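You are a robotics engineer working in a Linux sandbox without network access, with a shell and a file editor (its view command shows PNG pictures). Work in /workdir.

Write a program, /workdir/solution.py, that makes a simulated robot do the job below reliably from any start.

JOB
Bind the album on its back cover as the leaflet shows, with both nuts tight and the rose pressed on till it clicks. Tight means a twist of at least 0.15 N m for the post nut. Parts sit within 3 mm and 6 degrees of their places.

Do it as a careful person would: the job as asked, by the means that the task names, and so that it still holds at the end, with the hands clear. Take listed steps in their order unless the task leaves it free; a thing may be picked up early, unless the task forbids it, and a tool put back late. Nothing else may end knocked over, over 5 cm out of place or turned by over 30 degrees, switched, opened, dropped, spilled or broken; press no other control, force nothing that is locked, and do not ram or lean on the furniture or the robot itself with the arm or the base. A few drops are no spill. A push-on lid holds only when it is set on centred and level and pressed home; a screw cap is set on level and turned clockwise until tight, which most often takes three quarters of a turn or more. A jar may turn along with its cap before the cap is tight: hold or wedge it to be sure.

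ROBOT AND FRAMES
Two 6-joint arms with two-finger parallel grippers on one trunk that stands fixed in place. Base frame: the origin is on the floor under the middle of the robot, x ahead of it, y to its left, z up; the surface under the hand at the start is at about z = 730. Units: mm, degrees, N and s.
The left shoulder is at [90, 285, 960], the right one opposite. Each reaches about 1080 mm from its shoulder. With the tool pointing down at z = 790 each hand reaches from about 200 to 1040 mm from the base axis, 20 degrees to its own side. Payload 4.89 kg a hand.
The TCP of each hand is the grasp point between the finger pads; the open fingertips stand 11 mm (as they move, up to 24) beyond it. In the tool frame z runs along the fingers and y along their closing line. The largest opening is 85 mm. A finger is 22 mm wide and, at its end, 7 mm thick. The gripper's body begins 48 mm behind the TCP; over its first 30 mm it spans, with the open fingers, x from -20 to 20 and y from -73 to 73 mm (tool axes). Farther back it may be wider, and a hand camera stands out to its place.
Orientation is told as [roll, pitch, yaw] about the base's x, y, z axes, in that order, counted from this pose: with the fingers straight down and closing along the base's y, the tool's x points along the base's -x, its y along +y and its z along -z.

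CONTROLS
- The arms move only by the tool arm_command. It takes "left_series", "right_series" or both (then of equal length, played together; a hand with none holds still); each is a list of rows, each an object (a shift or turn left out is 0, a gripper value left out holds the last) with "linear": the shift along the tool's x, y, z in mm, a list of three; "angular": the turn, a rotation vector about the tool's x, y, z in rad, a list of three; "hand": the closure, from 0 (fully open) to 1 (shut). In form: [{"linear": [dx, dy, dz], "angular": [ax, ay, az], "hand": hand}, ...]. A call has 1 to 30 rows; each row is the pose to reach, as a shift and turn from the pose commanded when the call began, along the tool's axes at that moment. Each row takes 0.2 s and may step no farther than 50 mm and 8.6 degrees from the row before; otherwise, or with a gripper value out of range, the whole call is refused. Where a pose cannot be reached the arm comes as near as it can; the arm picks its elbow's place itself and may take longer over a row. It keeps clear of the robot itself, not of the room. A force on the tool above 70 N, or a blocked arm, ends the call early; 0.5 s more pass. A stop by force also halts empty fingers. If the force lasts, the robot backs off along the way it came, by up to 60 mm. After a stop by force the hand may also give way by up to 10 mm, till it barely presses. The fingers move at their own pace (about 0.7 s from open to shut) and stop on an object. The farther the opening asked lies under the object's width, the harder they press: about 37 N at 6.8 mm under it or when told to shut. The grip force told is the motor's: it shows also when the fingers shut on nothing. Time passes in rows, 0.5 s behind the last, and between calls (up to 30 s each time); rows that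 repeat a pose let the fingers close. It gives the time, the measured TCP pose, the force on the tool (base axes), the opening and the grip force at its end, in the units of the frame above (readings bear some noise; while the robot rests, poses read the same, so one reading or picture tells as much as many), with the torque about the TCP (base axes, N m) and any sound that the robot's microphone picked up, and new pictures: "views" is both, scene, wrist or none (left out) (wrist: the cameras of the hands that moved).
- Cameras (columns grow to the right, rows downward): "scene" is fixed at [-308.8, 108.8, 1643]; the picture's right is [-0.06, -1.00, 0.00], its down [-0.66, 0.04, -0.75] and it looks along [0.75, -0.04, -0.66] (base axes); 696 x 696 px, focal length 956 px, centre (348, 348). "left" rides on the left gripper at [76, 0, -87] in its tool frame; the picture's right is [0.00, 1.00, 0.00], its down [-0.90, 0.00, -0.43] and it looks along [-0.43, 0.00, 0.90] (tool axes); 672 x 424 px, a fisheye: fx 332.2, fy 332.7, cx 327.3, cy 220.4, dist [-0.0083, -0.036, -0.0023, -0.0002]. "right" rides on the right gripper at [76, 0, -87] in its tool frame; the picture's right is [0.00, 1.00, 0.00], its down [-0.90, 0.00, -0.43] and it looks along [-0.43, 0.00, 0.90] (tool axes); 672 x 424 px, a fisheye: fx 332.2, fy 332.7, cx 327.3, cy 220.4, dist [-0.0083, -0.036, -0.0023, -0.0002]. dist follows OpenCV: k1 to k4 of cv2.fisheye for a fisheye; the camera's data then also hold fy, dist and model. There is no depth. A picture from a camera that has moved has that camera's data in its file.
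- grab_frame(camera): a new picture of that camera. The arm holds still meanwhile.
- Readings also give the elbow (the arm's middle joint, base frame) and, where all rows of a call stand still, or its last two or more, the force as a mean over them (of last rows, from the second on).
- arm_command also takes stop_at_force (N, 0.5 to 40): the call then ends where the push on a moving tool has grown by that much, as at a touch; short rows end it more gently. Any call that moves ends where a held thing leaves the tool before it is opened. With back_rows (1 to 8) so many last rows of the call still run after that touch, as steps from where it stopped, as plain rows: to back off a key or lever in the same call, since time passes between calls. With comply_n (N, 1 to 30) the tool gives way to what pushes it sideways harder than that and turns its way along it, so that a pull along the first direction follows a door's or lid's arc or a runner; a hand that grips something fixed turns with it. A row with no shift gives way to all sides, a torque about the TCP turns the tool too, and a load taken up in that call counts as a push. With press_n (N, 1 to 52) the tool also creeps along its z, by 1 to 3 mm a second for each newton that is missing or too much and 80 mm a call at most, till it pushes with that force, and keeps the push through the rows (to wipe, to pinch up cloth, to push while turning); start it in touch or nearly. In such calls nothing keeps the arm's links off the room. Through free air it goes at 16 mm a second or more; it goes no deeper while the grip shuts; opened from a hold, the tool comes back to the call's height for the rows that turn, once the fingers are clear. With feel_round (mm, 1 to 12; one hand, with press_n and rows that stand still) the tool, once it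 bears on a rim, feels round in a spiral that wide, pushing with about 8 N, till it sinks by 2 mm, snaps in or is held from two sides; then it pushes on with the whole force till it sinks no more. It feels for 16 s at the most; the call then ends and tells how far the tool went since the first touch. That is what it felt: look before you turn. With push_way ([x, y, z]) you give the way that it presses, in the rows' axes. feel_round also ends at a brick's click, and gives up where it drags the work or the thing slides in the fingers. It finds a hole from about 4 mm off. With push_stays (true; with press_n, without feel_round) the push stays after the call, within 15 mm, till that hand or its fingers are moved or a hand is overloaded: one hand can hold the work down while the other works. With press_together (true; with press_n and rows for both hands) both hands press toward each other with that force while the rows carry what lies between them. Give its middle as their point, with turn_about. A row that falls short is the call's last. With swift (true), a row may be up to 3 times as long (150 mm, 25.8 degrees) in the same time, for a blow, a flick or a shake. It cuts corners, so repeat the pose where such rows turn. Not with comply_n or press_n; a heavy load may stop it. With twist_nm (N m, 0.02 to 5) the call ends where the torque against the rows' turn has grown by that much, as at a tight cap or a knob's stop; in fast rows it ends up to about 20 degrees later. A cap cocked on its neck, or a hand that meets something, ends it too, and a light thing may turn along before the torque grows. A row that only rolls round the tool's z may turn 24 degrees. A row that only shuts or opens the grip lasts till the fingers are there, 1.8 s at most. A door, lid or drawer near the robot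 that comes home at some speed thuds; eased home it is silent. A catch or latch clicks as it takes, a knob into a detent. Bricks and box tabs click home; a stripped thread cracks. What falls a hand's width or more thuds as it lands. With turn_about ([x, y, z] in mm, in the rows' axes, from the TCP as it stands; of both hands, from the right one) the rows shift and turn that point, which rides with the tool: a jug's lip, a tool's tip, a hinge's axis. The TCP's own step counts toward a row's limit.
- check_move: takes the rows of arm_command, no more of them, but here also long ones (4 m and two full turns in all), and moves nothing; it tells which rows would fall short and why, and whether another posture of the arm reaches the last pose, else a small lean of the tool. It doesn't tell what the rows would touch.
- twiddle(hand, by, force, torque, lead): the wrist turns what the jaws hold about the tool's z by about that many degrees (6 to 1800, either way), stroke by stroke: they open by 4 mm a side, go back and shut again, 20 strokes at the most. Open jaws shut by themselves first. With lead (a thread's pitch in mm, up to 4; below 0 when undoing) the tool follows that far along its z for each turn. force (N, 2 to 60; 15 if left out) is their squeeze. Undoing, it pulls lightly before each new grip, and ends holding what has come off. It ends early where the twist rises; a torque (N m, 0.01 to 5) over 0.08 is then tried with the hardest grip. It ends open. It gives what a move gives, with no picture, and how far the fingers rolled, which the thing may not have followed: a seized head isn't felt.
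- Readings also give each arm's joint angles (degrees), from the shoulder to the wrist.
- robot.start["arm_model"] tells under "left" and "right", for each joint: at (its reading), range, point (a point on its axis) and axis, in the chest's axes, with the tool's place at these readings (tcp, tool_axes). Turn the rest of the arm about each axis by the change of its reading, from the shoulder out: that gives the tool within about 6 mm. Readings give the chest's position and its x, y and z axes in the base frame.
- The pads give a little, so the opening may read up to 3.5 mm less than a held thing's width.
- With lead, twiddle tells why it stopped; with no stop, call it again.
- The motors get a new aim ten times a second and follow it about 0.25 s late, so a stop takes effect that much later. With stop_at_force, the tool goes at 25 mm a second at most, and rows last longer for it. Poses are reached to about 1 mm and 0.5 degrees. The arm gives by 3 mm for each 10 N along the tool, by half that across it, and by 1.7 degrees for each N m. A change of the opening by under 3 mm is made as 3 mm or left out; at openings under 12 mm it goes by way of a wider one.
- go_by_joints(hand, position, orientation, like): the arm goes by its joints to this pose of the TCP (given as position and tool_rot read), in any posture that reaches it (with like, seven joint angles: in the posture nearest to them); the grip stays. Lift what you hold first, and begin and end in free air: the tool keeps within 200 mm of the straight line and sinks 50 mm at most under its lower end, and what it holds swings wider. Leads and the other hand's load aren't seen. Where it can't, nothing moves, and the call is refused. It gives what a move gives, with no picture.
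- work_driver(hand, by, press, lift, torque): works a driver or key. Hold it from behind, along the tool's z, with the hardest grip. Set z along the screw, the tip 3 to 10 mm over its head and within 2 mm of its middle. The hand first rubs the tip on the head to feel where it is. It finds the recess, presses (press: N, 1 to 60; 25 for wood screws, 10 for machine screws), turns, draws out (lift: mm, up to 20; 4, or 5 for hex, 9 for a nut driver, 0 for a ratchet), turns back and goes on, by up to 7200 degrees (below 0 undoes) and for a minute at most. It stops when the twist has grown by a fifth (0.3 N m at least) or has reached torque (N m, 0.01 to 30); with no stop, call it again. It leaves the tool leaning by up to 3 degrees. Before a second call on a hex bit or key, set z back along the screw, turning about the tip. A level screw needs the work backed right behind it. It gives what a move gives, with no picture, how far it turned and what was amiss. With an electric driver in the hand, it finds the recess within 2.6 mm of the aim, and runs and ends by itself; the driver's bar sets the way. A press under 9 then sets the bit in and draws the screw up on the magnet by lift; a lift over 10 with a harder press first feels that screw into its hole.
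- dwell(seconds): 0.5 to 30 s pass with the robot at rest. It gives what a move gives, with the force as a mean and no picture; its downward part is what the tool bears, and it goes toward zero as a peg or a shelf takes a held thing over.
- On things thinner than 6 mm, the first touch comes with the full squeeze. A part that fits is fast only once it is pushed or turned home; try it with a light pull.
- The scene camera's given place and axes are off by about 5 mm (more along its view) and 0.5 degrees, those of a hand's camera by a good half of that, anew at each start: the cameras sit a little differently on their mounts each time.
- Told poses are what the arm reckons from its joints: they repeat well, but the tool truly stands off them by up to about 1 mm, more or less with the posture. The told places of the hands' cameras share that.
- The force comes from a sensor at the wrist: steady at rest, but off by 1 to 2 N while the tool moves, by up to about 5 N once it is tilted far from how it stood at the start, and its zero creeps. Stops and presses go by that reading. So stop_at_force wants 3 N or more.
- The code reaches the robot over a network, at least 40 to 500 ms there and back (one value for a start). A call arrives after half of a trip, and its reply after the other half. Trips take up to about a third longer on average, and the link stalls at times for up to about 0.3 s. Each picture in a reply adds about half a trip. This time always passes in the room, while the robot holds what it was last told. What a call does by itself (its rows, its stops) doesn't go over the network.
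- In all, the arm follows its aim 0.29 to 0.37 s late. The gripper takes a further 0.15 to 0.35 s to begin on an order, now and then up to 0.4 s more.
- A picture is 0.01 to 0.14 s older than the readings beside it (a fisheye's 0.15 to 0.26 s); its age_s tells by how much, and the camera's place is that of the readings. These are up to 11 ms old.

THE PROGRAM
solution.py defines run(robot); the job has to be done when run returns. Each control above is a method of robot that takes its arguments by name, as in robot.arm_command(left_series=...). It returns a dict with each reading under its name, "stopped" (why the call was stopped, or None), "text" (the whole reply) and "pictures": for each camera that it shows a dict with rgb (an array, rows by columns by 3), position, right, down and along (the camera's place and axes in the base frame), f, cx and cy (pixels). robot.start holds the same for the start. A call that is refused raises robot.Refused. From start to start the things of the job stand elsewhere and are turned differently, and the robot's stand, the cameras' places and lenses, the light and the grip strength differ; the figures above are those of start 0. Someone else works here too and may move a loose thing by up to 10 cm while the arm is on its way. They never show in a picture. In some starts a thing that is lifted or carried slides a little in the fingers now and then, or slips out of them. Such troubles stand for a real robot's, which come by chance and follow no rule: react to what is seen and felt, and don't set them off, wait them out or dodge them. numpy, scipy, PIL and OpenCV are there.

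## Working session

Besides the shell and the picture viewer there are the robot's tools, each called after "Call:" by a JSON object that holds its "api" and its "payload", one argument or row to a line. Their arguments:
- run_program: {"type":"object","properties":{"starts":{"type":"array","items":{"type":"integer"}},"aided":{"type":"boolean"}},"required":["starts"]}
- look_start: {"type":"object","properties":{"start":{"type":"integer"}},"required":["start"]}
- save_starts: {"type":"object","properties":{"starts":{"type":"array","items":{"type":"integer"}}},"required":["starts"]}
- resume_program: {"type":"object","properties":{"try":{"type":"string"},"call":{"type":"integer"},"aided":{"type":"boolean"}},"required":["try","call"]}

Start 0 reads:
clock: 0.0
left_position: [585.5, 401.9, 981.9]
left_tool_rot: [-0.1, 0.0, 0.1]
left_wrist_force: [0.0, 0.0, 0.0]
left_torque: [0.0, 0.0, 0.0]
left_width: 85.2
left_grip_force: 0.0
left_joint angles: [-12.9, 6.7, 0.0, 107.0, 113.7, 89.9, -12.7]
left_elbow: [109.8, 423.9, 1382.0]
right_position: [558.3, -47.4, 1041.7]
right_tool_rot: [0.0, 0.0, 0.0]
right_wrist_force: [0.0, 0.0, 0.0]
right_torque: [0.0, 0.0, 0.0]
right_width: 85.2
right_grip_force: 0.1
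right_joint angles: [24.3, 17.0, 0.0, 85.2, 102.2, 90.0, 24.3]
right_elbow: [169.9, -362.0, 1366.2]
chest position: [0.1, 0.0, 960.0]
chest axes: [[1.0, 0.0, 0.0], [0.0, 1.0, 0.0], [0.0, 0.0, 1.0]]
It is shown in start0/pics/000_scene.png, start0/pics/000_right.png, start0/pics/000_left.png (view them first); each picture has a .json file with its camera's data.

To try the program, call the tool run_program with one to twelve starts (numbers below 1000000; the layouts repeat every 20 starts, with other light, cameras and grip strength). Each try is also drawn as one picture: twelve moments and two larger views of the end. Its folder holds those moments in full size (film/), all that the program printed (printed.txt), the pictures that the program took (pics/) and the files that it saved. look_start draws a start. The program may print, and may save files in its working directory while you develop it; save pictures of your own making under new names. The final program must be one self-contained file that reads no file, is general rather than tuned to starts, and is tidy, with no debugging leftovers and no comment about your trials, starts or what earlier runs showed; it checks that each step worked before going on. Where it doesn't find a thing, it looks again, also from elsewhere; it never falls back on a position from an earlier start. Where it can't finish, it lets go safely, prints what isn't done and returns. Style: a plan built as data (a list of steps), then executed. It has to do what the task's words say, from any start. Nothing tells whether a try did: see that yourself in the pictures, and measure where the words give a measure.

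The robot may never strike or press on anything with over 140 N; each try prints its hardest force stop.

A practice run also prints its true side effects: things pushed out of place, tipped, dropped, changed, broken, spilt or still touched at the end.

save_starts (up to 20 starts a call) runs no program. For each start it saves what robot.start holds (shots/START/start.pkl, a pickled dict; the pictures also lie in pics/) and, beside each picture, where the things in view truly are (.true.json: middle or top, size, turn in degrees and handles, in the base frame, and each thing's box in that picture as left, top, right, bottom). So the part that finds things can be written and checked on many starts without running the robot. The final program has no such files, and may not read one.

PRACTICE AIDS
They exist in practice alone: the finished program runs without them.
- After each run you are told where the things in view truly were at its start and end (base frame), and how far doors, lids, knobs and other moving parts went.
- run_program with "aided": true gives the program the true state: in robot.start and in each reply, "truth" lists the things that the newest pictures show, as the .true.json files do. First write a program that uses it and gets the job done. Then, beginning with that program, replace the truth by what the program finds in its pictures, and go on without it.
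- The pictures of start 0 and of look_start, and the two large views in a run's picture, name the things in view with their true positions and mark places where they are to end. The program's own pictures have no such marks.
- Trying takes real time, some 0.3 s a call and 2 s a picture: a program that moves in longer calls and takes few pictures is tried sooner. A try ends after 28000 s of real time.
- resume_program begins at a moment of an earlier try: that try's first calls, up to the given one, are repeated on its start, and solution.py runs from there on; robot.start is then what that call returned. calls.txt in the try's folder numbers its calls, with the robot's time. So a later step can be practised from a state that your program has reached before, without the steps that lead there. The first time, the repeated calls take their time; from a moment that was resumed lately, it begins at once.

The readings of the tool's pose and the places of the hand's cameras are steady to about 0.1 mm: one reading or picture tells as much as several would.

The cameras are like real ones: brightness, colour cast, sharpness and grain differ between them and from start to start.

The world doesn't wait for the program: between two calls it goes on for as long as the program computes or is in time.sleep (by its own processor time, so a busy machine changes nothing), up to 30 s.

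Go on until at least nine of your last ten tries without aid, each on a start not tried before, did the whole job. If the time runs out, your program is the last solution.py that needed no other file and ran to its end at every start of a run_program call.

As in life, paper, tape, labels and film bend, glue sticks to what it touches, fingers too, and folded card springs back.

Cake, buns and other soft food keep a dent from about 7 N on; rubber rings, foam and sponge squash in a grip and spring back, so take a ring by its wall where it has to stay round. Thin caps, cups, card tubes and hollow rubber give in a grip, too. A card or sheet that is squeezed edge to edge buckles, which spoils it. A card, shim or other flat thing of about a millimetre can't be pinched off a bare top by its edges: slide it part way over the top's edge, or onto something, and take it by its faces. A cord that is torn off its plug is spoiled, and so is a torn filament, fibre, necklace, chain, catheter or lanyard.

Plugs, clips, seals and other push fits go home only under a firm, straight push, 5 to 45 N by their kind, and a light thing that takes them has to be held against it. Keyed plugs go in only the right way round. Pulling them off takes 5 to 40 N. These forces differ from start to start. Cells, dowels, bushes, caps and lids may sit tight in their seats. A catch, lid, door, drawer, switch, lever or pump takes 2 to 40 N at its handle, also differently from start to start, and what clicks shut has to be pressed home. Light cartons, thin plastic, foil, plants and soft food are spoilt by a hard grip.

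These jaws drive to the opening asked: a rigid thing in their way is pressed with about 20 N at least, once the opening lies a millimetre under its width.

```bash
cd /workdir; ls -laR . | head -50; cat start0/pics/*.json
```

```text
.:
total 16
drwxr-xr-x  4 agent agent 4096 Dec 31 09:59 .
drwxr-xr-x 22 root  root  4096 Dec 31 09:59 ..
drwxr-xr-x  2 agent agent 4096 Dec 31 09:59 pics
drwxr-xr-x  3 agent agent 4096 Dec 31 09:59 start0

./pics:
total 8
drwxr-xr-x 2 agent agent 4096 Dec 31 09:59 .
drwxr-xr-x 4 agent agent 4096 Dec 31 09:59 ..

./start0:
total 12
drwxr-xr-x 3 agent agent 4096 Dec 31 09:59 .
drwxr-xr-x 4 agent agent 4096 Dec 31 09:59 ..
drwxr-xr-x 2 agent agent 4096 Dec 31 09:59 pics

./start0/pics:
total 1640
drwxr-xr-x 2 agent agent   4096 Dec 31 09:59 .
drwxr-xr-x 3 agent agent   4096 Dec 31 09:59 ..
-rw-r--r-- 1 agent agent    271 Jan  1  1970 000_left.json
-rw-r--r-- 1 agent agent 428622 Jan  1  1970 000_left.png
-rw-r--r-- 1 agent agent    272 Jan  1  1970 000_right.json
-rw-r--r-- 1 agent agent 429663 Jan  1  1970 000_right.png
-rw-r--r-- 1 agent agent    198 Jan  1  1970 000_scene.json
-rw-r--r-- 1 agent agent 795300 Jan  1  1970 000_scene.png
{"position": [509.2, 400.2, 1069.1], "right": [-0.0031, 1.0, -0.001], "down": [0.9027, 0.0032, 0.4303], "along": [0.4303, 0.0004, -0.9027], "f": 332.2, "cx": 327.3, "cy": 220.4, "fy": 332.7, "dist": [-0.0083, -0.036, -0.0023, -0.0002], "model": "fisheye", "age_s": 0.192}{"position": [482.8, -49.0, 1129.1], "right": [-0.0006, 1.0, 0.0015], "down": [0.9026, -0.0001, 0.4303], "along": [0.4303, 0.0016, -0.9026], "f": 332.2, "cx": 327.3, "cy": 220.4, "fy": 332.7, "dist": [-0.0083, -0.036, -0.0023, -0.0002], "model": "fisheye", "age_s": 0.196}{"position": [-308.8, 108.8, 1643.0], "right": [-0.0595, -0.9982, 0.0], "down":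 [-0.6636, 0.0395, -0.7471], "along": [0.7457, -0.0444, -0.6647], "f": 956.1, "cx": 348.0, "cy": 348.0, "age_s": 0.105}
```

View /workdir/start0/pics/000_scene.png

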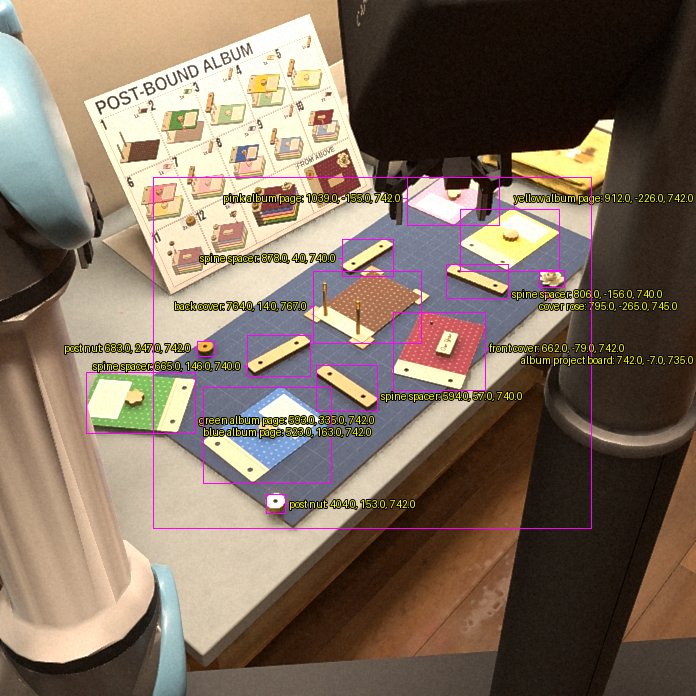

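View /workdir/start0/pics/000_right.png

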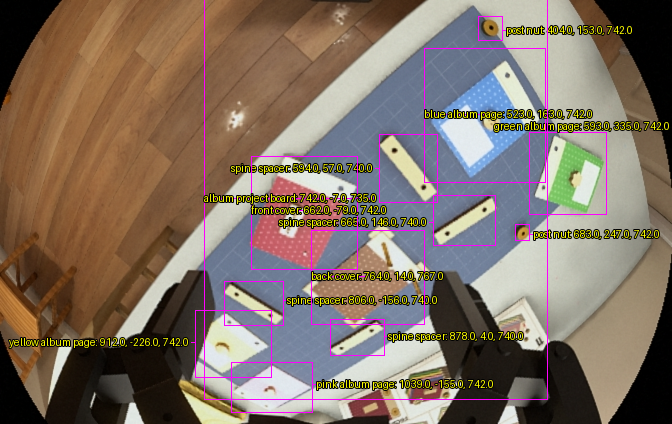

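View /workdir/start0/pics/000_left.png

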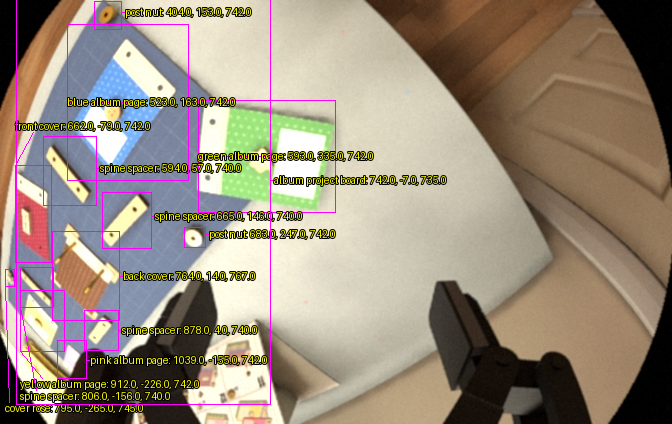

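Call:
{"api": "save_starts", "payload": {
  "starts": [0,1,2,3,4,5,6,7,8,9,10,11,12,13,14,15,16,17,18,19]
}}

```text
shots/0: start.pkl, pics/000_scene.true.json, pics/000_right.true.json, pics/000_left.true.json
shots/1: start.pkl, pics/000_scene.true.json, pics/000_right.true.json, pics/000_left.true.json
shots/2: start.pkl, pics/000_scene.true.json, pics/000_right.true.json, pics/000_left.true.json
shots/3: start.pkl, pics/000_scene.true.json, pics/000_right.true.json, pics/000_left.true.json
shots/4: start.pkl, pics/000_scene.true.json, pics/000_right.true.json, pics/000_left.true.json
shots/5: start.pkl, pics/000_scene.true.json, pics/000_right.true.json, pics/000_left.true.json
shots/6: start.pkl, pics/000_scene.true.json, pics/000_right.true.json, pics/000_left.true.json
shots/7: start.pkl, pics/000_scene.true.json, pics/000_right.true.json, pics/000_left.true.json
shots/8: start.pkl, pics/000_scene.true.json, pics/000_right.true.json, pics/000_left.true.json
shots/9: start.pkl, pics/000_scene.true.json, pics/000_right.true.json, pics/000_left.true.json
shots/10: start.pkl, pics/000_scene.true.json, pics/000_right.true.json, pics/000_left.true.json
shots/11: start.pkl, pics/000_scene.true.json, pics/000_right.true.json, pics/000_left.true.json
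shots/12: start.pkl, pics/000_scene.true.json, pics/000_right.true.json, pics/000_left.true.json
shots/13: start.pkl, pics/000_scene.true.json, pics/000_right.true.json, pics/000_left.true.json
shots/14: start.pkl, pics/000_scene.true.json, pics/000_right.true.json, pics/000_left.true.json
shots/15: start.pkl, pics/000_scene.true.json, pics/000_right.true.json, pics/000_left.true.json
shots/16: start.pkl, pics/000_scene.true.json, pics/000_right.true.json, pics/000_left.true.json
shots/17: start.pkl, pics/000_scene.true.json, pics/000_right.true.json, pics/000_left.true.json
shots/18: start.pkl, pics/000_scene.true.json, pics/000_right.true.json, pics/000_left.true.json
shots/19: start.pkl, pics/000_scene.true.json, pics/000_right.true.json, pics/000_left.true.json
```

```bash
cd /workdir; ls -R shots | head -40; nproc; free -g; python3 -c "import cv2, numpy, scipy; print(cv2.__version__, numpy.__version__, scipy.__version__)"; pip list 2>/dev/null
```

```text
shots:
0
1
10
11
12
13
14
15
16
17
18
19
2
3
4
5
6
7
8
9

shots/0:
pics
start.pkl

shots/0/pics:
000_left.json
000_left.png
000_left.true.json
000_right.json
000_right.png
000_right.true.json
000_scene.json
000_scene.png
000_scene.true.json

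shots/1:
pics
start.pkl
2
               total        used        free      shared  buff/cache   available
Mem:               3           0           3           0           0           3
Swap:              0           0           0
4.12.0 2.3.5 1.16.1
```

```bash
cd /workdir; cat shots/0/pics/000_scene.true.json; python3 -c "
import pickle
s=pickle.load(open('shots/0/start.pkl','rb'))
for k,v in s.items():
    if k=='pictures':
        for c,p in v.items(): print(c,{kk:(vv.shape if hasattr(vv,'shape') and kk=='rgb' else vv) for kk,vv in p.items()})
    else: print(k,repr(v)[:3000])
"
```

```text
{"time_s": 0.0, "things": [{"name": "green album page", "centre": [593.0, 335.0, 742.0], "size": [136.0, 96.0, 11.0], "yaw": 79.0, "tilt": 0, "foot_top_z": [736.0, 747.0], "box": [86, 372, 195, 433]}, {"name": "spine spacer", "centre": [665.0, 146.0, 740.0], "size": [20.0, 96.0, 9.0], "yaw": 36.0, "tilt": 0, "foot_top_z": [736.0, 745.0], "box": [247, 335, 310, 376]}, {"name": "yellow album page", "centre": [912.0, -226.0, 742.0], "size": [136.0, 96.0, 11.0], "yaw": -49.0, "tilt": 0, "foot_top_z": [736.0, 747.0], "box": [460, 209, 559, 271]}, {"name": "spine spacer", "centre": [878.0, 4.0, 740.0], "size": [20.0, 96.0, 9.0], "yaw": -139.0, "tilt": 0, "foot_top_z": [736.0, 745.0], "box": [342, 239, 393, 276]}, {"name": "pink album page", "centre": [1039.0, -155.0, 742.0], "size": [136.0, 96.0, 11.0], "yaw": 137.0, "tilt": 0, "foot_top_z": [736.0, 747.0], "box": [407, 177, 499, 225]}, {"name": "spine spacer", "centre": [594.0, 57.0, 740.0], "size": [20.0, 96.0, 9.0], "yaw": -48.0, "tilt": 0, "foot_top_z": [736.0, 745.0], "box": [316, 365, 377, 411]}, {"name": "blue album page", "centre": [523.0, 163.0, 742.0], "size": [136.0, 96.0, 11.0], "yaw": -48.0, "tilt": 0, "foot_top_z": [736.0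, 747.0], "box": [203, 387, 331, 483]}, {"name": "spine spacer", "centre": [806.0, -156.0, 740.0], "size": [20.0, 96.0, 9.0], "yaw": -39.0, "tilt": 0, "foot_top_z": [736.0, 745.0], "box": [446, 264, 508, 298]}, {"name": "front cover", "centre": [662.0, -79.0, 742.0], "size": [136.0, 96.0, 12.0], "yaw": -24.0, "tilt": 0, "foot_top_z": [736.0, 748.0], "box": [393, 312, 485, 390]}, {"name": "post nut", "centre": [683.0, 247.0, 742.0], "size": [22.0, 22.0, 12.0], "yaw": 51.0, "tilt": 0, "foot_top_z": [736.0, 748.0], "box": [197, 341, 214, 356]}, {"name": "post nut", "centre": [404.0, 153.0, 742.0], "size": [22.0, 22.0, 12.0], "yaw": -93.0, "tilt": 0, "foot_top_z": [736.0, 748.0], "box": [266, 494, 285, 513]}, {"name": "cover rose", "centre": [795.0, -265.0, 745.0], "size": [31.0, 31.0, 18.0], "yaw": 76.0, "tilt": 0, "foot_top_z": [736.0, 754.0], "box": [539, 270, 564, 287]}, {"name": "album project board", "centre": [742.0, -7.0, 735.0], "size": [720.0, 320.0, 10.0], "yaw": -45.0, "tilt": 0, "foot_top_z": [730.0, 739.0], "box": [153, 177, 591, 528]}, {"name": "back cover", "centre": [764.0, 14.0, 767.0], "size": [136.0, 96.0, 63.0], "yaw": -45.0, "tilt": 0, "foot_top_z": [736.0, 799.0], "box": [313, 271, 421, 343]}]}stopped None
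text 'clock: 0.0\nleft_position: [585.5, 401.9, 981.9]\nleft_tool_rot: [-0.1, 0.0, 0.1]\nleft_wrist_force: [0.0, 0.0, 0.0]\nleft_torque: [0.0, 0.0, 0.0]\nleft_width: 85.2\nleft_grip_force: 0.0\nleft_joint angles: [-12.9, 6.7, 0.0, 107.0, 113.7, 89.9, -12.7]\nleft_elbow: [109.8, 423.9, 1382.0]\nright_position: [558.3, -47.4, 1041.7]\nright_tool_rot: [0.0, 0.0, 0.0]\nright_wrist_force: [0.0, 0.0, 0.0]\nright_torque: [0.0, 0.0, 0.0]\nright_width: 85.2\nright_grip_force: 0.1\nright_joint angles: [24.3, 17.0, 0.0, 85.2, 102.2, 90.0, 24.3]\nright_elbow: [169.9, -362.0, 1366.2]\nchest position: [0.1, 0.0, 960.0]\nchest axes: [[1.0, 0.0, 0.0], [0.0, 1.0, 0.0], [0.0, 0.0, 1.0]]'
clock 0.0
left_position [585.5, 401.9, 981.9]
left_tool_rot [-0.1, 0.0, 0.1]
left_wrist_force [0.0, 0.0, 0.0]
left_torque [0.0, 0.0, 0.0]
left_width 85.2
left_grip_force 0.0
left_joint angles [-12.9, 6.7, 0.0, 107.0, 113.7, 89.9, -12.7]
left_elbow [109.8, 423.9, 1382.0]
right_position [558.3, -47.4, 1041.7]
right_tool_rot [0.0, 0.0, 0.0]
right_wrist_force [0.0, 0.0, 0.0]
right_torque [0.0, 0.0, 0.0]
right_width 85.2
right_grip_force 0.1
right_joint angles [24.3, 17.0, 0.0, 85.2, 102.2, 90.0, 24.3]
right_elbow [169.9, -362.0, 1366.2]
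chest position [0.1, 0.0, 960.0]
chest axes [[1.0, 0.0, 0.0], [0.0, 1.0, 0.0], [0.0, 0.0, 1.0]]
scene {'position': array([-308.8,  108.8, 1643. ]), 'right': array([-0.0595, -0.9982,  0.    ]), 'down': array([-0.6636,  0.0395, -0.7471]), 'along': array([ 0.7457, -0.0444, -0.6647]), 'f': 956.1, 'cx': 348.0, 'cy': 348.0, 'age_s': 0.105, 'rgb': (696, 696, 3)}
right {'position': array([ 482.8,  -49. , 1129.1]), 'right': array([-6.0e-04,  1.0e+00,  1.5e-03]), 'down': array([ 9.026e-01, -1.000e-04,  4.303e-01]), 'along': array([ 0.4303,  0.0016, -0.9026]), 'f': 332.2, 'cx': 327.3, 'cy': 220.4, 'fy': 332.7, 'dist': array([-0.0083, -0.036 , -0.0023, -0.0002]), 'model': 'fisheye', 'age_s': 0.196, 'rgb': (424, 672, 3)}
left {'position': array([ 509.2,  400.2, 1069.1]), 'right': array([-0.0031,  1.    , -0.001 ]), 'down': array([0.9027, 0.0032, 0.4303]), 'along': array([ 4.303e-01,  4.000e-04, -9.027e-01]), 'f': 332.2, 'cx': 327.3, 'cy': 220.4, 'fy': 332.7, 'dist': array([-0.0083, -0.036 , -0.0023, -0.0002]), 'model': 'fisheye', 'age_s': 0.192, 'rgb': (424, 672, 3)}
arm_model {'left': {'at': [-12.85, 6.72, 0.0, 107.02, 113.7, 89.9, -12.72], 'range': [[-170.0, 170.0], [-95.0, 112.0], [0.0, 0.0], [2.0, 164.0], [-66.0, 273.0], [-170.0, 170.0], [-175.0, 175.0]], 'point': [[60.0, 420.0, 0.0], [90.7, 285.5, 0.0], [90.7, 285.5, 0.0], [110.0, 424.2, 422.1], [459.9, 504.1, 264.3], [488.1, 380.2, 264.3], [585.6, 402.3, 164.2]], 'axis': [[0.0, 0.0, -1.0], [-0.2225, 0.9749, 0.0], [0.0, 0.0, 0.0], [-0.2225, 0.9749, 0.0], [0.2225, -0.9749, 0.0], [0.9749, 0.2225, -0.0008], [0.0004, 0.0018, 1.0]], 'slides': [False, False, False, False, False, False, False], 'tcp': [585.5, 402.0, 22.1], 'tool_axes': [[-1.0, -0.0024, 0.0004], [-0.0024, 1.0, -0.0018], [-0.0004, -0.0018, -1.0]]}, 'right': {'at': [24.33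, 17.02, 0.0, 85.16, 102.15, 89.98, 24.32], 'range': [[-170.0, 170.0], [-95.0, 112.0], [0.0, 0.0], [2.0, 164.0], [-66.0, 273.0], [-170.0, 170.0], [-175.0, 175.0]], 'point': [[60.0, -420.0, 0.0], [3.2, -294.3, 0.0], [3.2, -294.3, 0.0], [170.5, -362.4, 406.4], [519.6, -204.5, 323.7], [467.3, -88.8, 323.7], [558.4, -47.6, 223.7]], 'axis': [[0.0, 0.0, 1.0], [-0.412, 0.9112, 0.0], [0.0, 0.0, 0.0], [-0.412, 0.9112, 0.0], [0.412, -0.9112, 0.0], [-0.9112, -0.412, 0.0004], [-0.0005, 0.0002, -1.0]], 'slides': [False, False, False, False, False, False, False], 'tcp': [558.3, -47.6, 81.6], 'tool_axes': [[-1.0, -0.0002, 0.0005], [-0.0002, 1.0, 0.0002], [-0.0005, 0.0002, -1.0]]}}
```

```bash
cd /workdir; mkdir -p v; python3 -c "
from PIL import Image
for g in range(5):
    W=Image.new('RGB',(1392,1392))
    for i in range(4):
        W.paste(Image.open(f'shots/{g*4+i}/pics/000_scene.png'),((i%2)*696,(i//2)*696))
    W.save(f'v/scenes{g}.png')
"
```

```text
(no output)
```

View /workdir/v/scenes0.png

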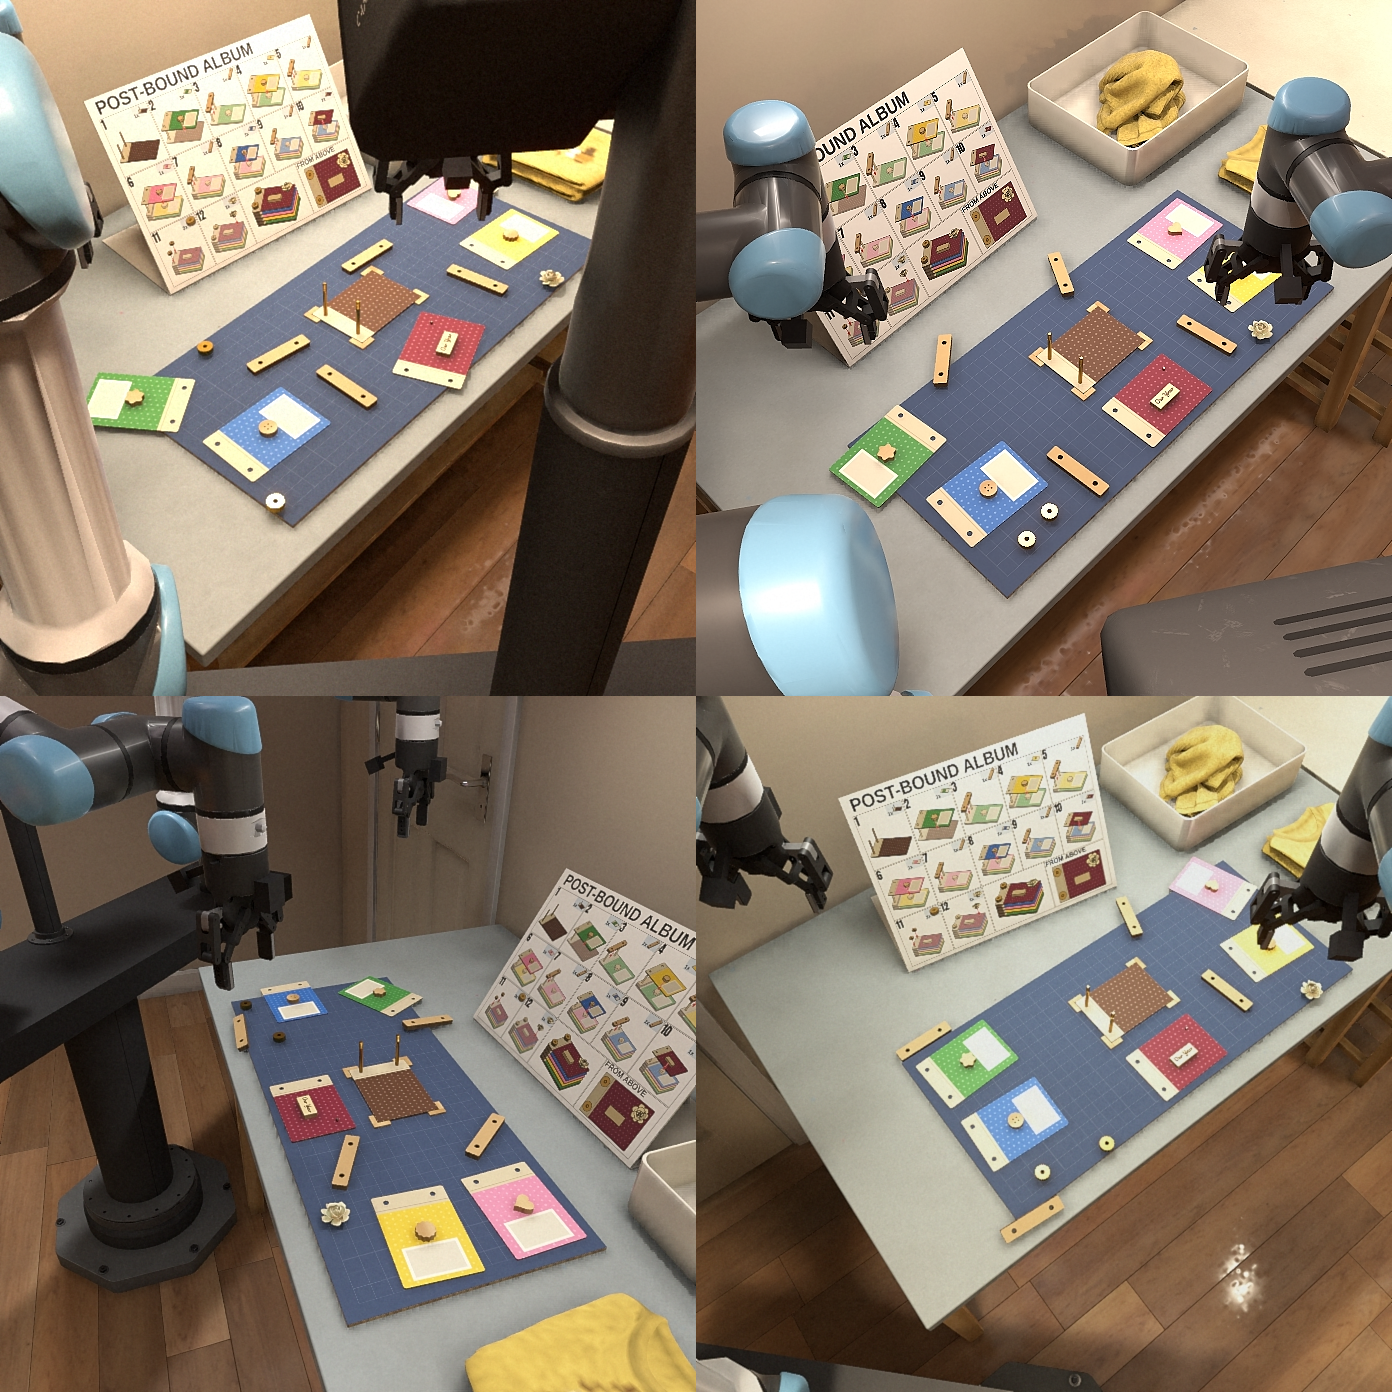

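View /workdir/v/scenes1.png

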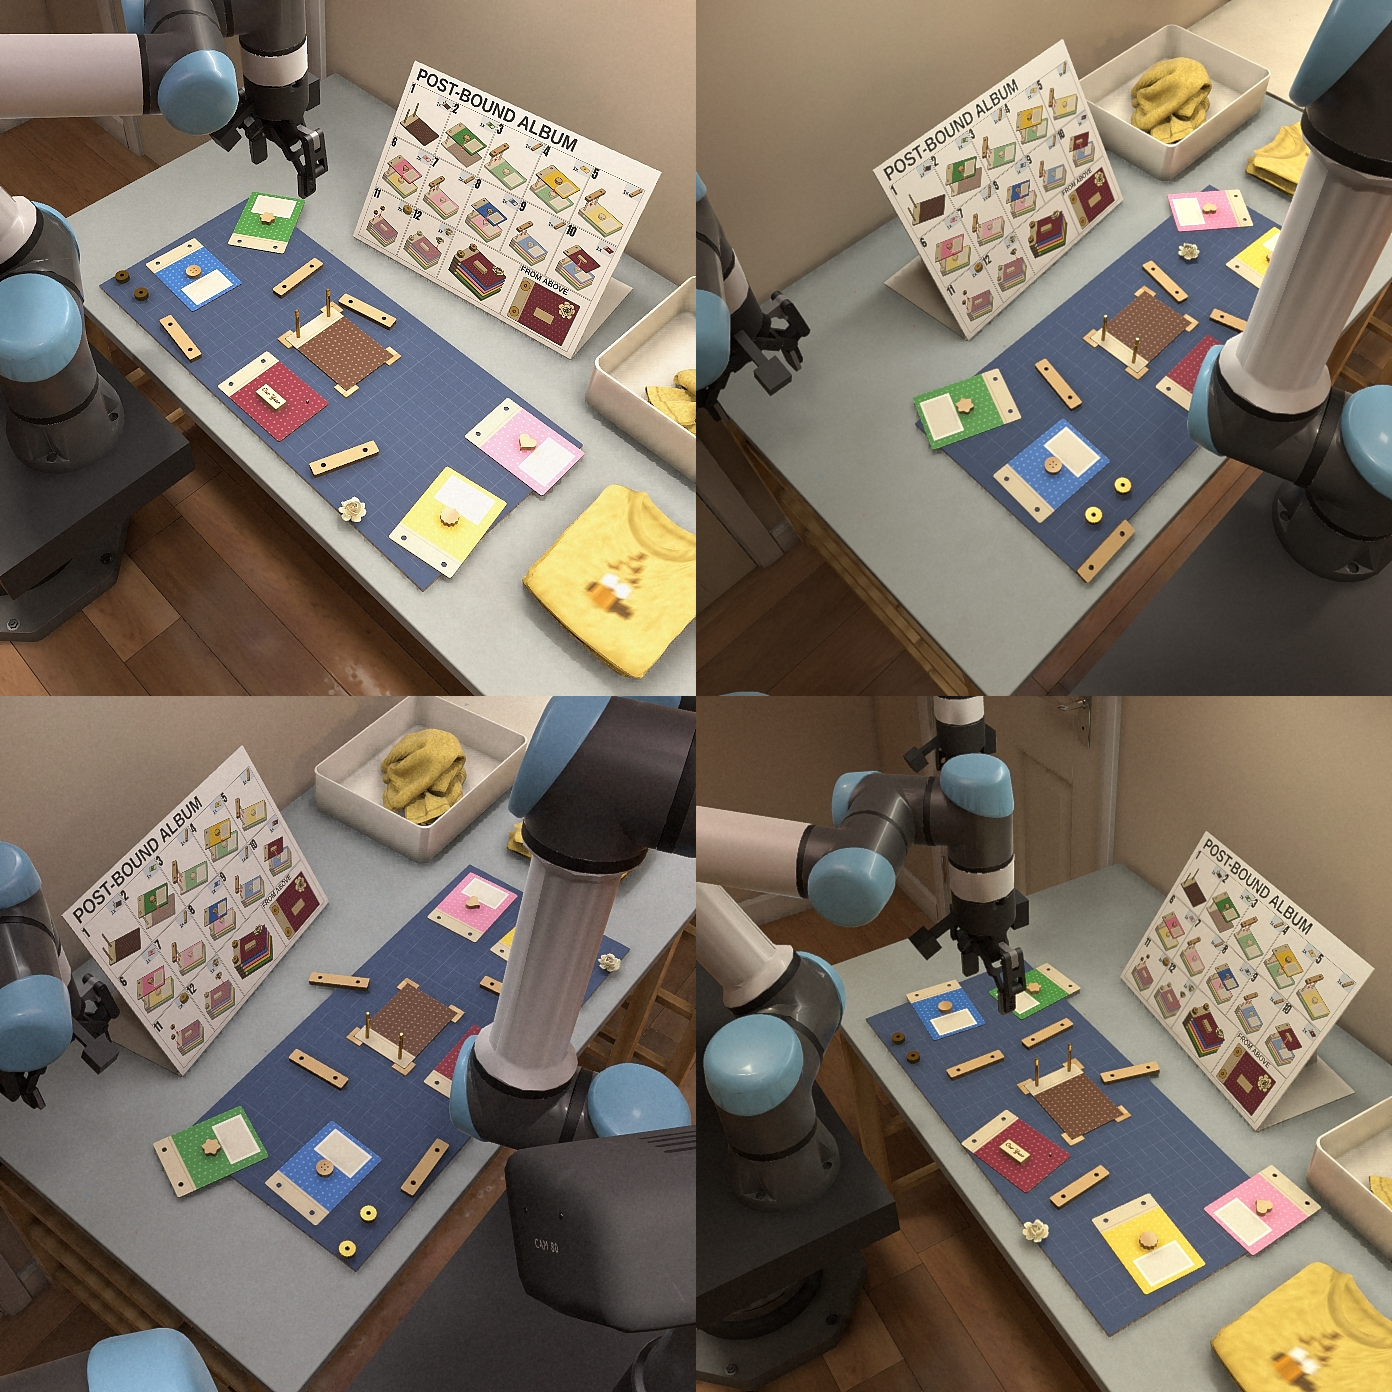

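View /workdir/v/scenes2.png

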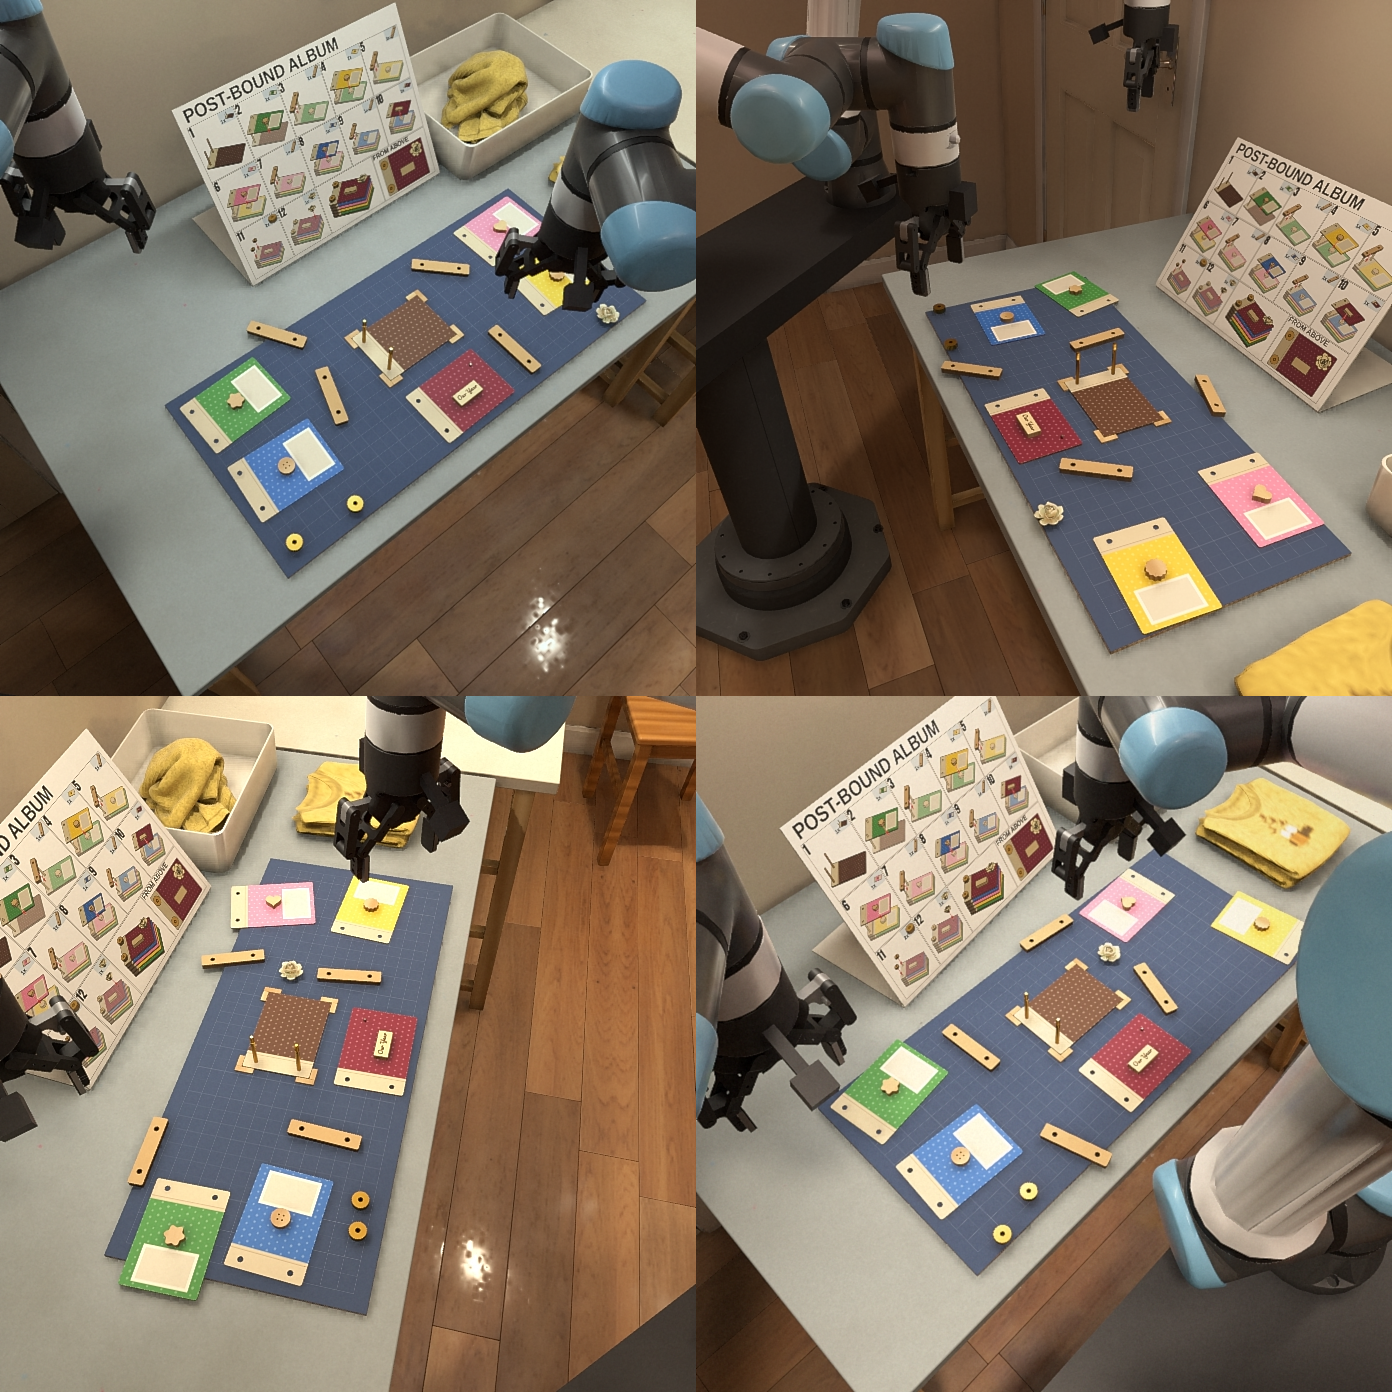

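```bash
cd /workdir; cat > tl.py <<'E'
import json,pickle,numpy as np
def truth(s):
    out=[]
    for c in('scene','left','right'):
        for t in json.load(open(f'/workdir/shots/{s}/pics/000_{c}.true.json'))['things']:
            if not any(t['name']==o['name'] and t.get('centre')==o.get('centre') for o in out): out.append(t)
    return out
def start(s): return pickle.load(open(f'/workdir/shots/{s}/start.pkl','rb'))
E
python3 -c "
from tl import *
for s in range(20):
    T=truth(s);S=start(s)
    b=[t for t in T if 'board' in t['name']][0]
    a=np.radians(b['yaw']);R=np.array([[np.cos(a),np.sin(a)],[-np.sin(a),np.cos(a)]])
    print(s,'board',b['centre'],b['yaw'],'L',S['left_position'],'R',S['right_position'],'cam',S['scene']['position'],S['scene']['rgb'].shape,S['left']['rgb'].shape,S['left']['f'],len(T))
    print('    ',' '.join('%s(%d,%d,%d)'%(t['name'].replace('spine ','').replace('post ','').replace('cover rose','rose')[:3],*(R@(np.array(t['centre'][:2])-b['centre'][:2])),(t['yaw']-b['yaw']+180)%360-180)+('T%d'%t['tilt'] if t['tilt'] else '') for t in T if t is not b))
"
```

```text
Traceback (most recent call last):
  File "<string>", line 7, in <module>
    print(s,'board',b['centre'],b['yaw'],'L',S['left_position'],'R',S['right_position'],'cam',S['scene']['position'],S['scene']['rgb'].shape,S['left']['rgb'].shape,S['left']['f'],len(T))
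                                                                                              ~^^^^^^^^^
KeyError: 'scene'
```

```bash
cd /workdir; python3 -c "
from tl import *
for s in range(20):
    T=truth(s);S=start(s);P=S['pictures']
    b=[t for t in T if 'board' in t['name']][0]
    a=np.radians(b['yaw']);R=np.array([[np.cos(a),np.sin(a)],[-np.sin(a),np.cos(a)]])
    print(s,'board',b['centre'],b['yaw'],'L',S['left_position'],'R',S['right_position'],'cam',P['scene']['position'],P['scene']['f'],P['left']['rgb'].shape,P['left']['f'],len(T))
    print('    ',' '.join('%s(%d,%d,%d)'%(t['name'].replace('spine ','').replace('post ','').replace('cover rose','rose')[:3],*(R@(np.array(t['centre'][:2])-b['centre'][:2])),(t['yaw']-b['yaw']+180)%360-180)+('T%d'%t['tilt'] if t['tilt'] else '') for t in T if t is not b))
"
python3 -c "
from PIL import Image
im=Image.open('/workdir/shots/4/pics/000_scene.png').crop((340,50,680,370)).resize((1360,1280),Image.LANCZOS);im.save('/workdir/v/leaf.png')"
```

```text
0 board [742.0, -7.0, 735.0] -45.0 L [585.5, 401.9, 981.9] R [558.3, -47.4, 1041.7] cam [-308.8  108.8 1643. ] 956.1 (424, 672, 3) 332.2 14
     gre(-347,136,124) spa(-162,53,81) yel(275,-34,-4) spa(88,103,-94) pin(314,105,-178) spa(-149,-59,-3) blu(-275,-34,-3) spa(150,-60,6) fro(-5,-107,21) nut(-221,137,96) nut(-352,-125,-48) ros(219,-144,121) bac(0,30,0)
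1 board [707.0, 28.0, 735.0] -45.0 L [524.7, 363.7, 1036.4] R [619.9, -145.5, 984.6] cam [-142.8  124.9 1869.8] 956.1 (424, 672, 3) 332.2 14
     gre(-330,106,-174) spa(-168,173,134)T7 yel(275,-34,-4) spa(75,166,-32)T7 pin(275,95,2) spa(-168,-101,-177) blu(-275,-34,-3) spa(138,-77,6) fro(0,-99,1) nut(-289,-124,0) nut(-241,-118,13) ros(199,-131,161) bac(0,29,0)
2 board [707.0, -113.0, 735.0] -45.0 L [578.3, 327.4, 1023.3] R [585.8, -240.1, 987.7] cam [1036.8 -848.  1362.2] 657.4 (424, 672, 3) 332.2 14
     gre(-287,118,-150) spa(-162,162,-174)T7 yel(275,-34,-4) spa(144,115,-141) pin(275,95,2) spa(-236,-161,-97)T23 blu(-321,-46,2) spa(132,-86,-119) fro(0,-100,1) nut(-322,-137,-18) nut(-195,-103,-107) ros(219,-129,173) bac(0,29,0)
3 board [742.0, -78.0, 735.0] -45.0 L [639.8, 379.7, 1074.9] R [658.8, -240.5, 1070.4] cam [ 1.5930e+02 -1.6000e+00  1.6883e+03] 658.8 (424, 672, 3) 332.2 14
     gre(-275,95,3) spa(-308,172,-90) yel(275,-34,-4) spa(123,161,-23)T7 pin(294,120,108) spa(-340,-168,85)T23 blu(-275,-34,-3) spa(149,-59,6) fro(0,-98,1) nut(-289,-124,0) nut(-186,-147,129) ros(262,-147,33) bac(0,30,0)
4 board [420.0, -530.0, 735.0] -90.0 L [556.4, -65.1, 1078.8] R [416.8, -464.6, 1056.8] cam [ -175.8 -1217.2  1836.3] 956.1 (424, 672, 3) 332.2 15
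     gre(-288,131,123) spa(-150,80,4) yel(314,-65,100) spa(-21,110,102) pin(305,97,2) spa(-176,-134,-98) blu(-275,-34,-3) spa(153,-101,-20) fro(0,-100,1) nut(-290,-124,0) nut(-342,-124,-133) ros(221,-149,165) bac(0,30,0) alb(30,337,7)Traceback (most recent call last):
  File "<string>", line 5, in <module>
    b=[t for t in T if 'board' in t['name']][0]
      ~~~~~~~~~~~~~~~~~~~~~~~~~~~~~~~~~~~~~~^^^
IndexError: list index out of range
```

View /workdir/v/leaf.png

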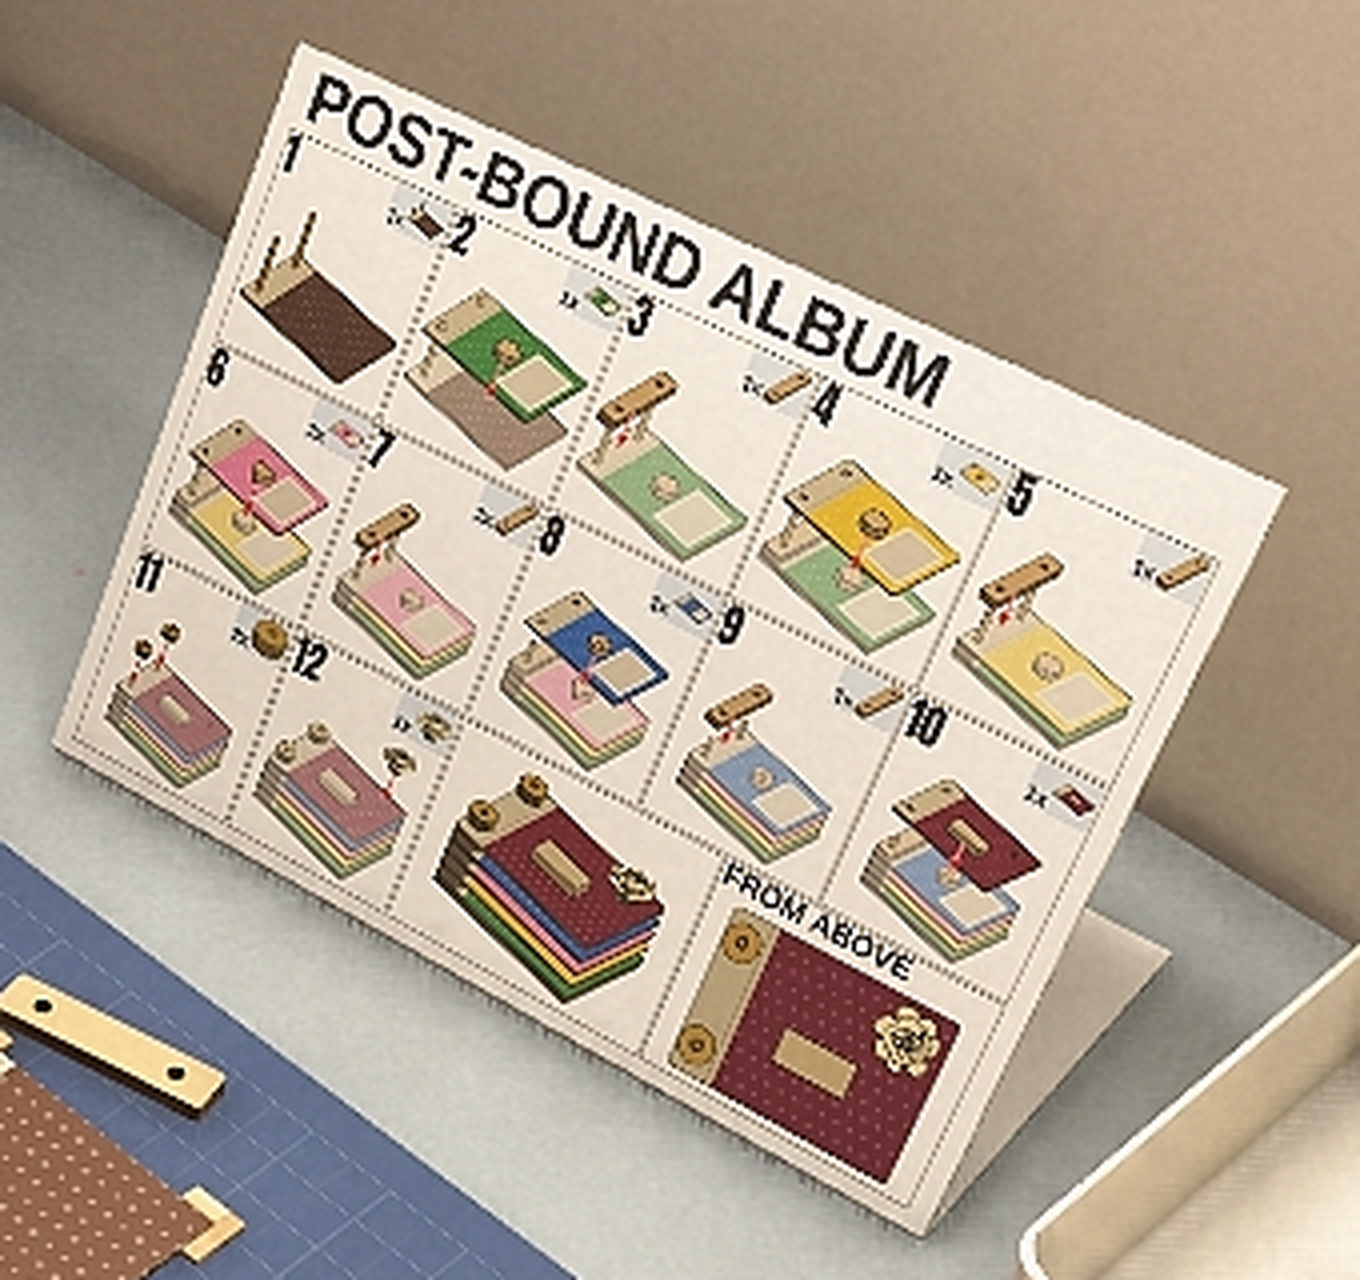

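```bash
cd /workdir; python3 -c "
from tl import *
for s in range(20):
    T=truth(s);S=start(s);P=S['pictures']
    b=[t for t in T if 'back' in t['name']][0]
    a=np.radians(b['yaw']);R=np.array([[np.cos(a),np.sin(a)],[-np.sin(a),np.cos(a)]])
    print(s,'back',b['centre'],b['yaw'],'L',S['left_position'],'R',S['right_position'],S['right_tool_rot'],'cam',P['scene']['position'].round(),P['scene']['f'],P['left']['f'],len(T))
    print('    ',' '.join('%s(%d,%d,%d)'%(t['name'].replace('spine ','').replace('post ','').replace('cover rose','rose').replace('album ','')[:3],*(R@(np.array(t['centre'][:2])-b['centre'][:2])),(t['yaw']-b['yaw']+180)%360-180)+('T%d'%t['tilt'] if t['tilt'] else '') for t in T if t is not b))
print([t for t in truth(4) if 'leaf' in t['name']])
print([t for t in truth(2) if t['tilt']])
"
python3 -c "
from PIL import Image
W=Image.new('RGB',(4*450,2*450))
for i in range(8):
    W.paste(Image.open(f'/workdir/shots/{12+i}/pics/000_scene.png').resize((450,450),Image.LANCZOS),((i%4)*450,(i//4)*450))
W.save('/workdir/v/scenes3.png')"
```

```text
0 back [764.0, 14.0, 767.0] -45.0 L [585.5, 401.9, 981.9] R [558.3, -47.4, 1041.7] [0.0, 0.0, 0.0] cam [-309.  109. 1643.] 956.1 332.2 14
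     gre(-347,106,124) spa(-163,23,81) yel(274,-65,-4) spa(87,73,-94) pin(313,74,-178) spa(-150,-89,-3) blu(-275,-65,-3) spa(149,-90,6) fro(-6,-137,21) nut(-222,107,96) nut(-352,-156,-48) ros(219,-175,121) pro(0,-30,0)
1 back [728.0, 49.0, 767.0] -45.0 L [524.7, 363.7, 1036.4] R [619.9, -145.5, 984.6] [-0.1, 0.0, 0.1] cam [-143.  125. 1870.] 956.1 332.2 14
     gre(-330,77,-174) spa(-168,143,134)T7 yel(275,-64,-4) spa(75,136,-32)T7 pin(275,65,2) spa(-168,-130,-177) blu(-275,-64,-3) spa(138,-107,6) fro(0,-129,1) nut(-289,-154,0) nut(-241,-147,13) ros(199,-161,161) pro(0,-29,0)
2 back [728.0, -92.0, 767.0] -45.0 L [578.3, 327.4, 1023.3] R [585.8, -240.1, 987.7] [0.0, 0.0, 0.0] cam [1037. -848. 1362.] 657.4 332.2 14
     gre(-287,88,-150) spa(-162,132,-174)T7 yel(275,-64,-4) spa(144,85,-141) pin(275,65,2) spa(-236,-191,-97)T23 blu(-321,-76,2) spa(132,-116,-119) fro(0,-130,1) nut(-322,-166,-18) nut(-195,-132,-107) ros(219,-159,173) pro(0,-29,0)
3 back [764.0, -57.0, 767.0] -45.0 L [639.8, 379.7, 1074.9] R [658.8, -240.5, 1070.4] [0.0, 0.0, 0.0] cam [ 159.   -2. 1688.] 658.8 332.2 14
     gre(-275,65,3) spa(-309,142,-90) yel(274,-65,-4) spa(123,131,-23)T7 pin(293,89,108) spa(-341,-198,85)T23 blu(-275,-65,-3) spa(149,-89,6) fro(0,-129,1) nut(-290,-154,0) nut(-187,-177,129) ros(261,-178,33) pro(0,-30,0)
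4 back [450.0, -530.0, 767.0] -90.0 L [556.4, -65.1, 1078.8] R [416.8, -464.6, 1056.8] [0.0, 0.0, 0.0] cam [ -176. -1217.  1836.] 956.1 332.2 15
     gre(-288,101,123) spa(-150,50,4) yel(314,-95,100) spa(-21,80,102) pin(305,67,2) spa(-176,-164,-98) blu(-275,-64,-3) spa(153,-131,-20) fro(0,-130,1) nut(-290,-154,0) nut(-342,-154,-133) ros(221,-179,165) pro(0,-30,0) lea(30,307,7)Traceback (most recent call last):
  File "<string>", line 5, in <module>
    b=[t for t in T if 'back' in t['name']][0]
      ~~~~~~~~~~~~~~~~~~~~~~~~~~~~~~~~~~~~~^^^
IndexError: list index out of range
```

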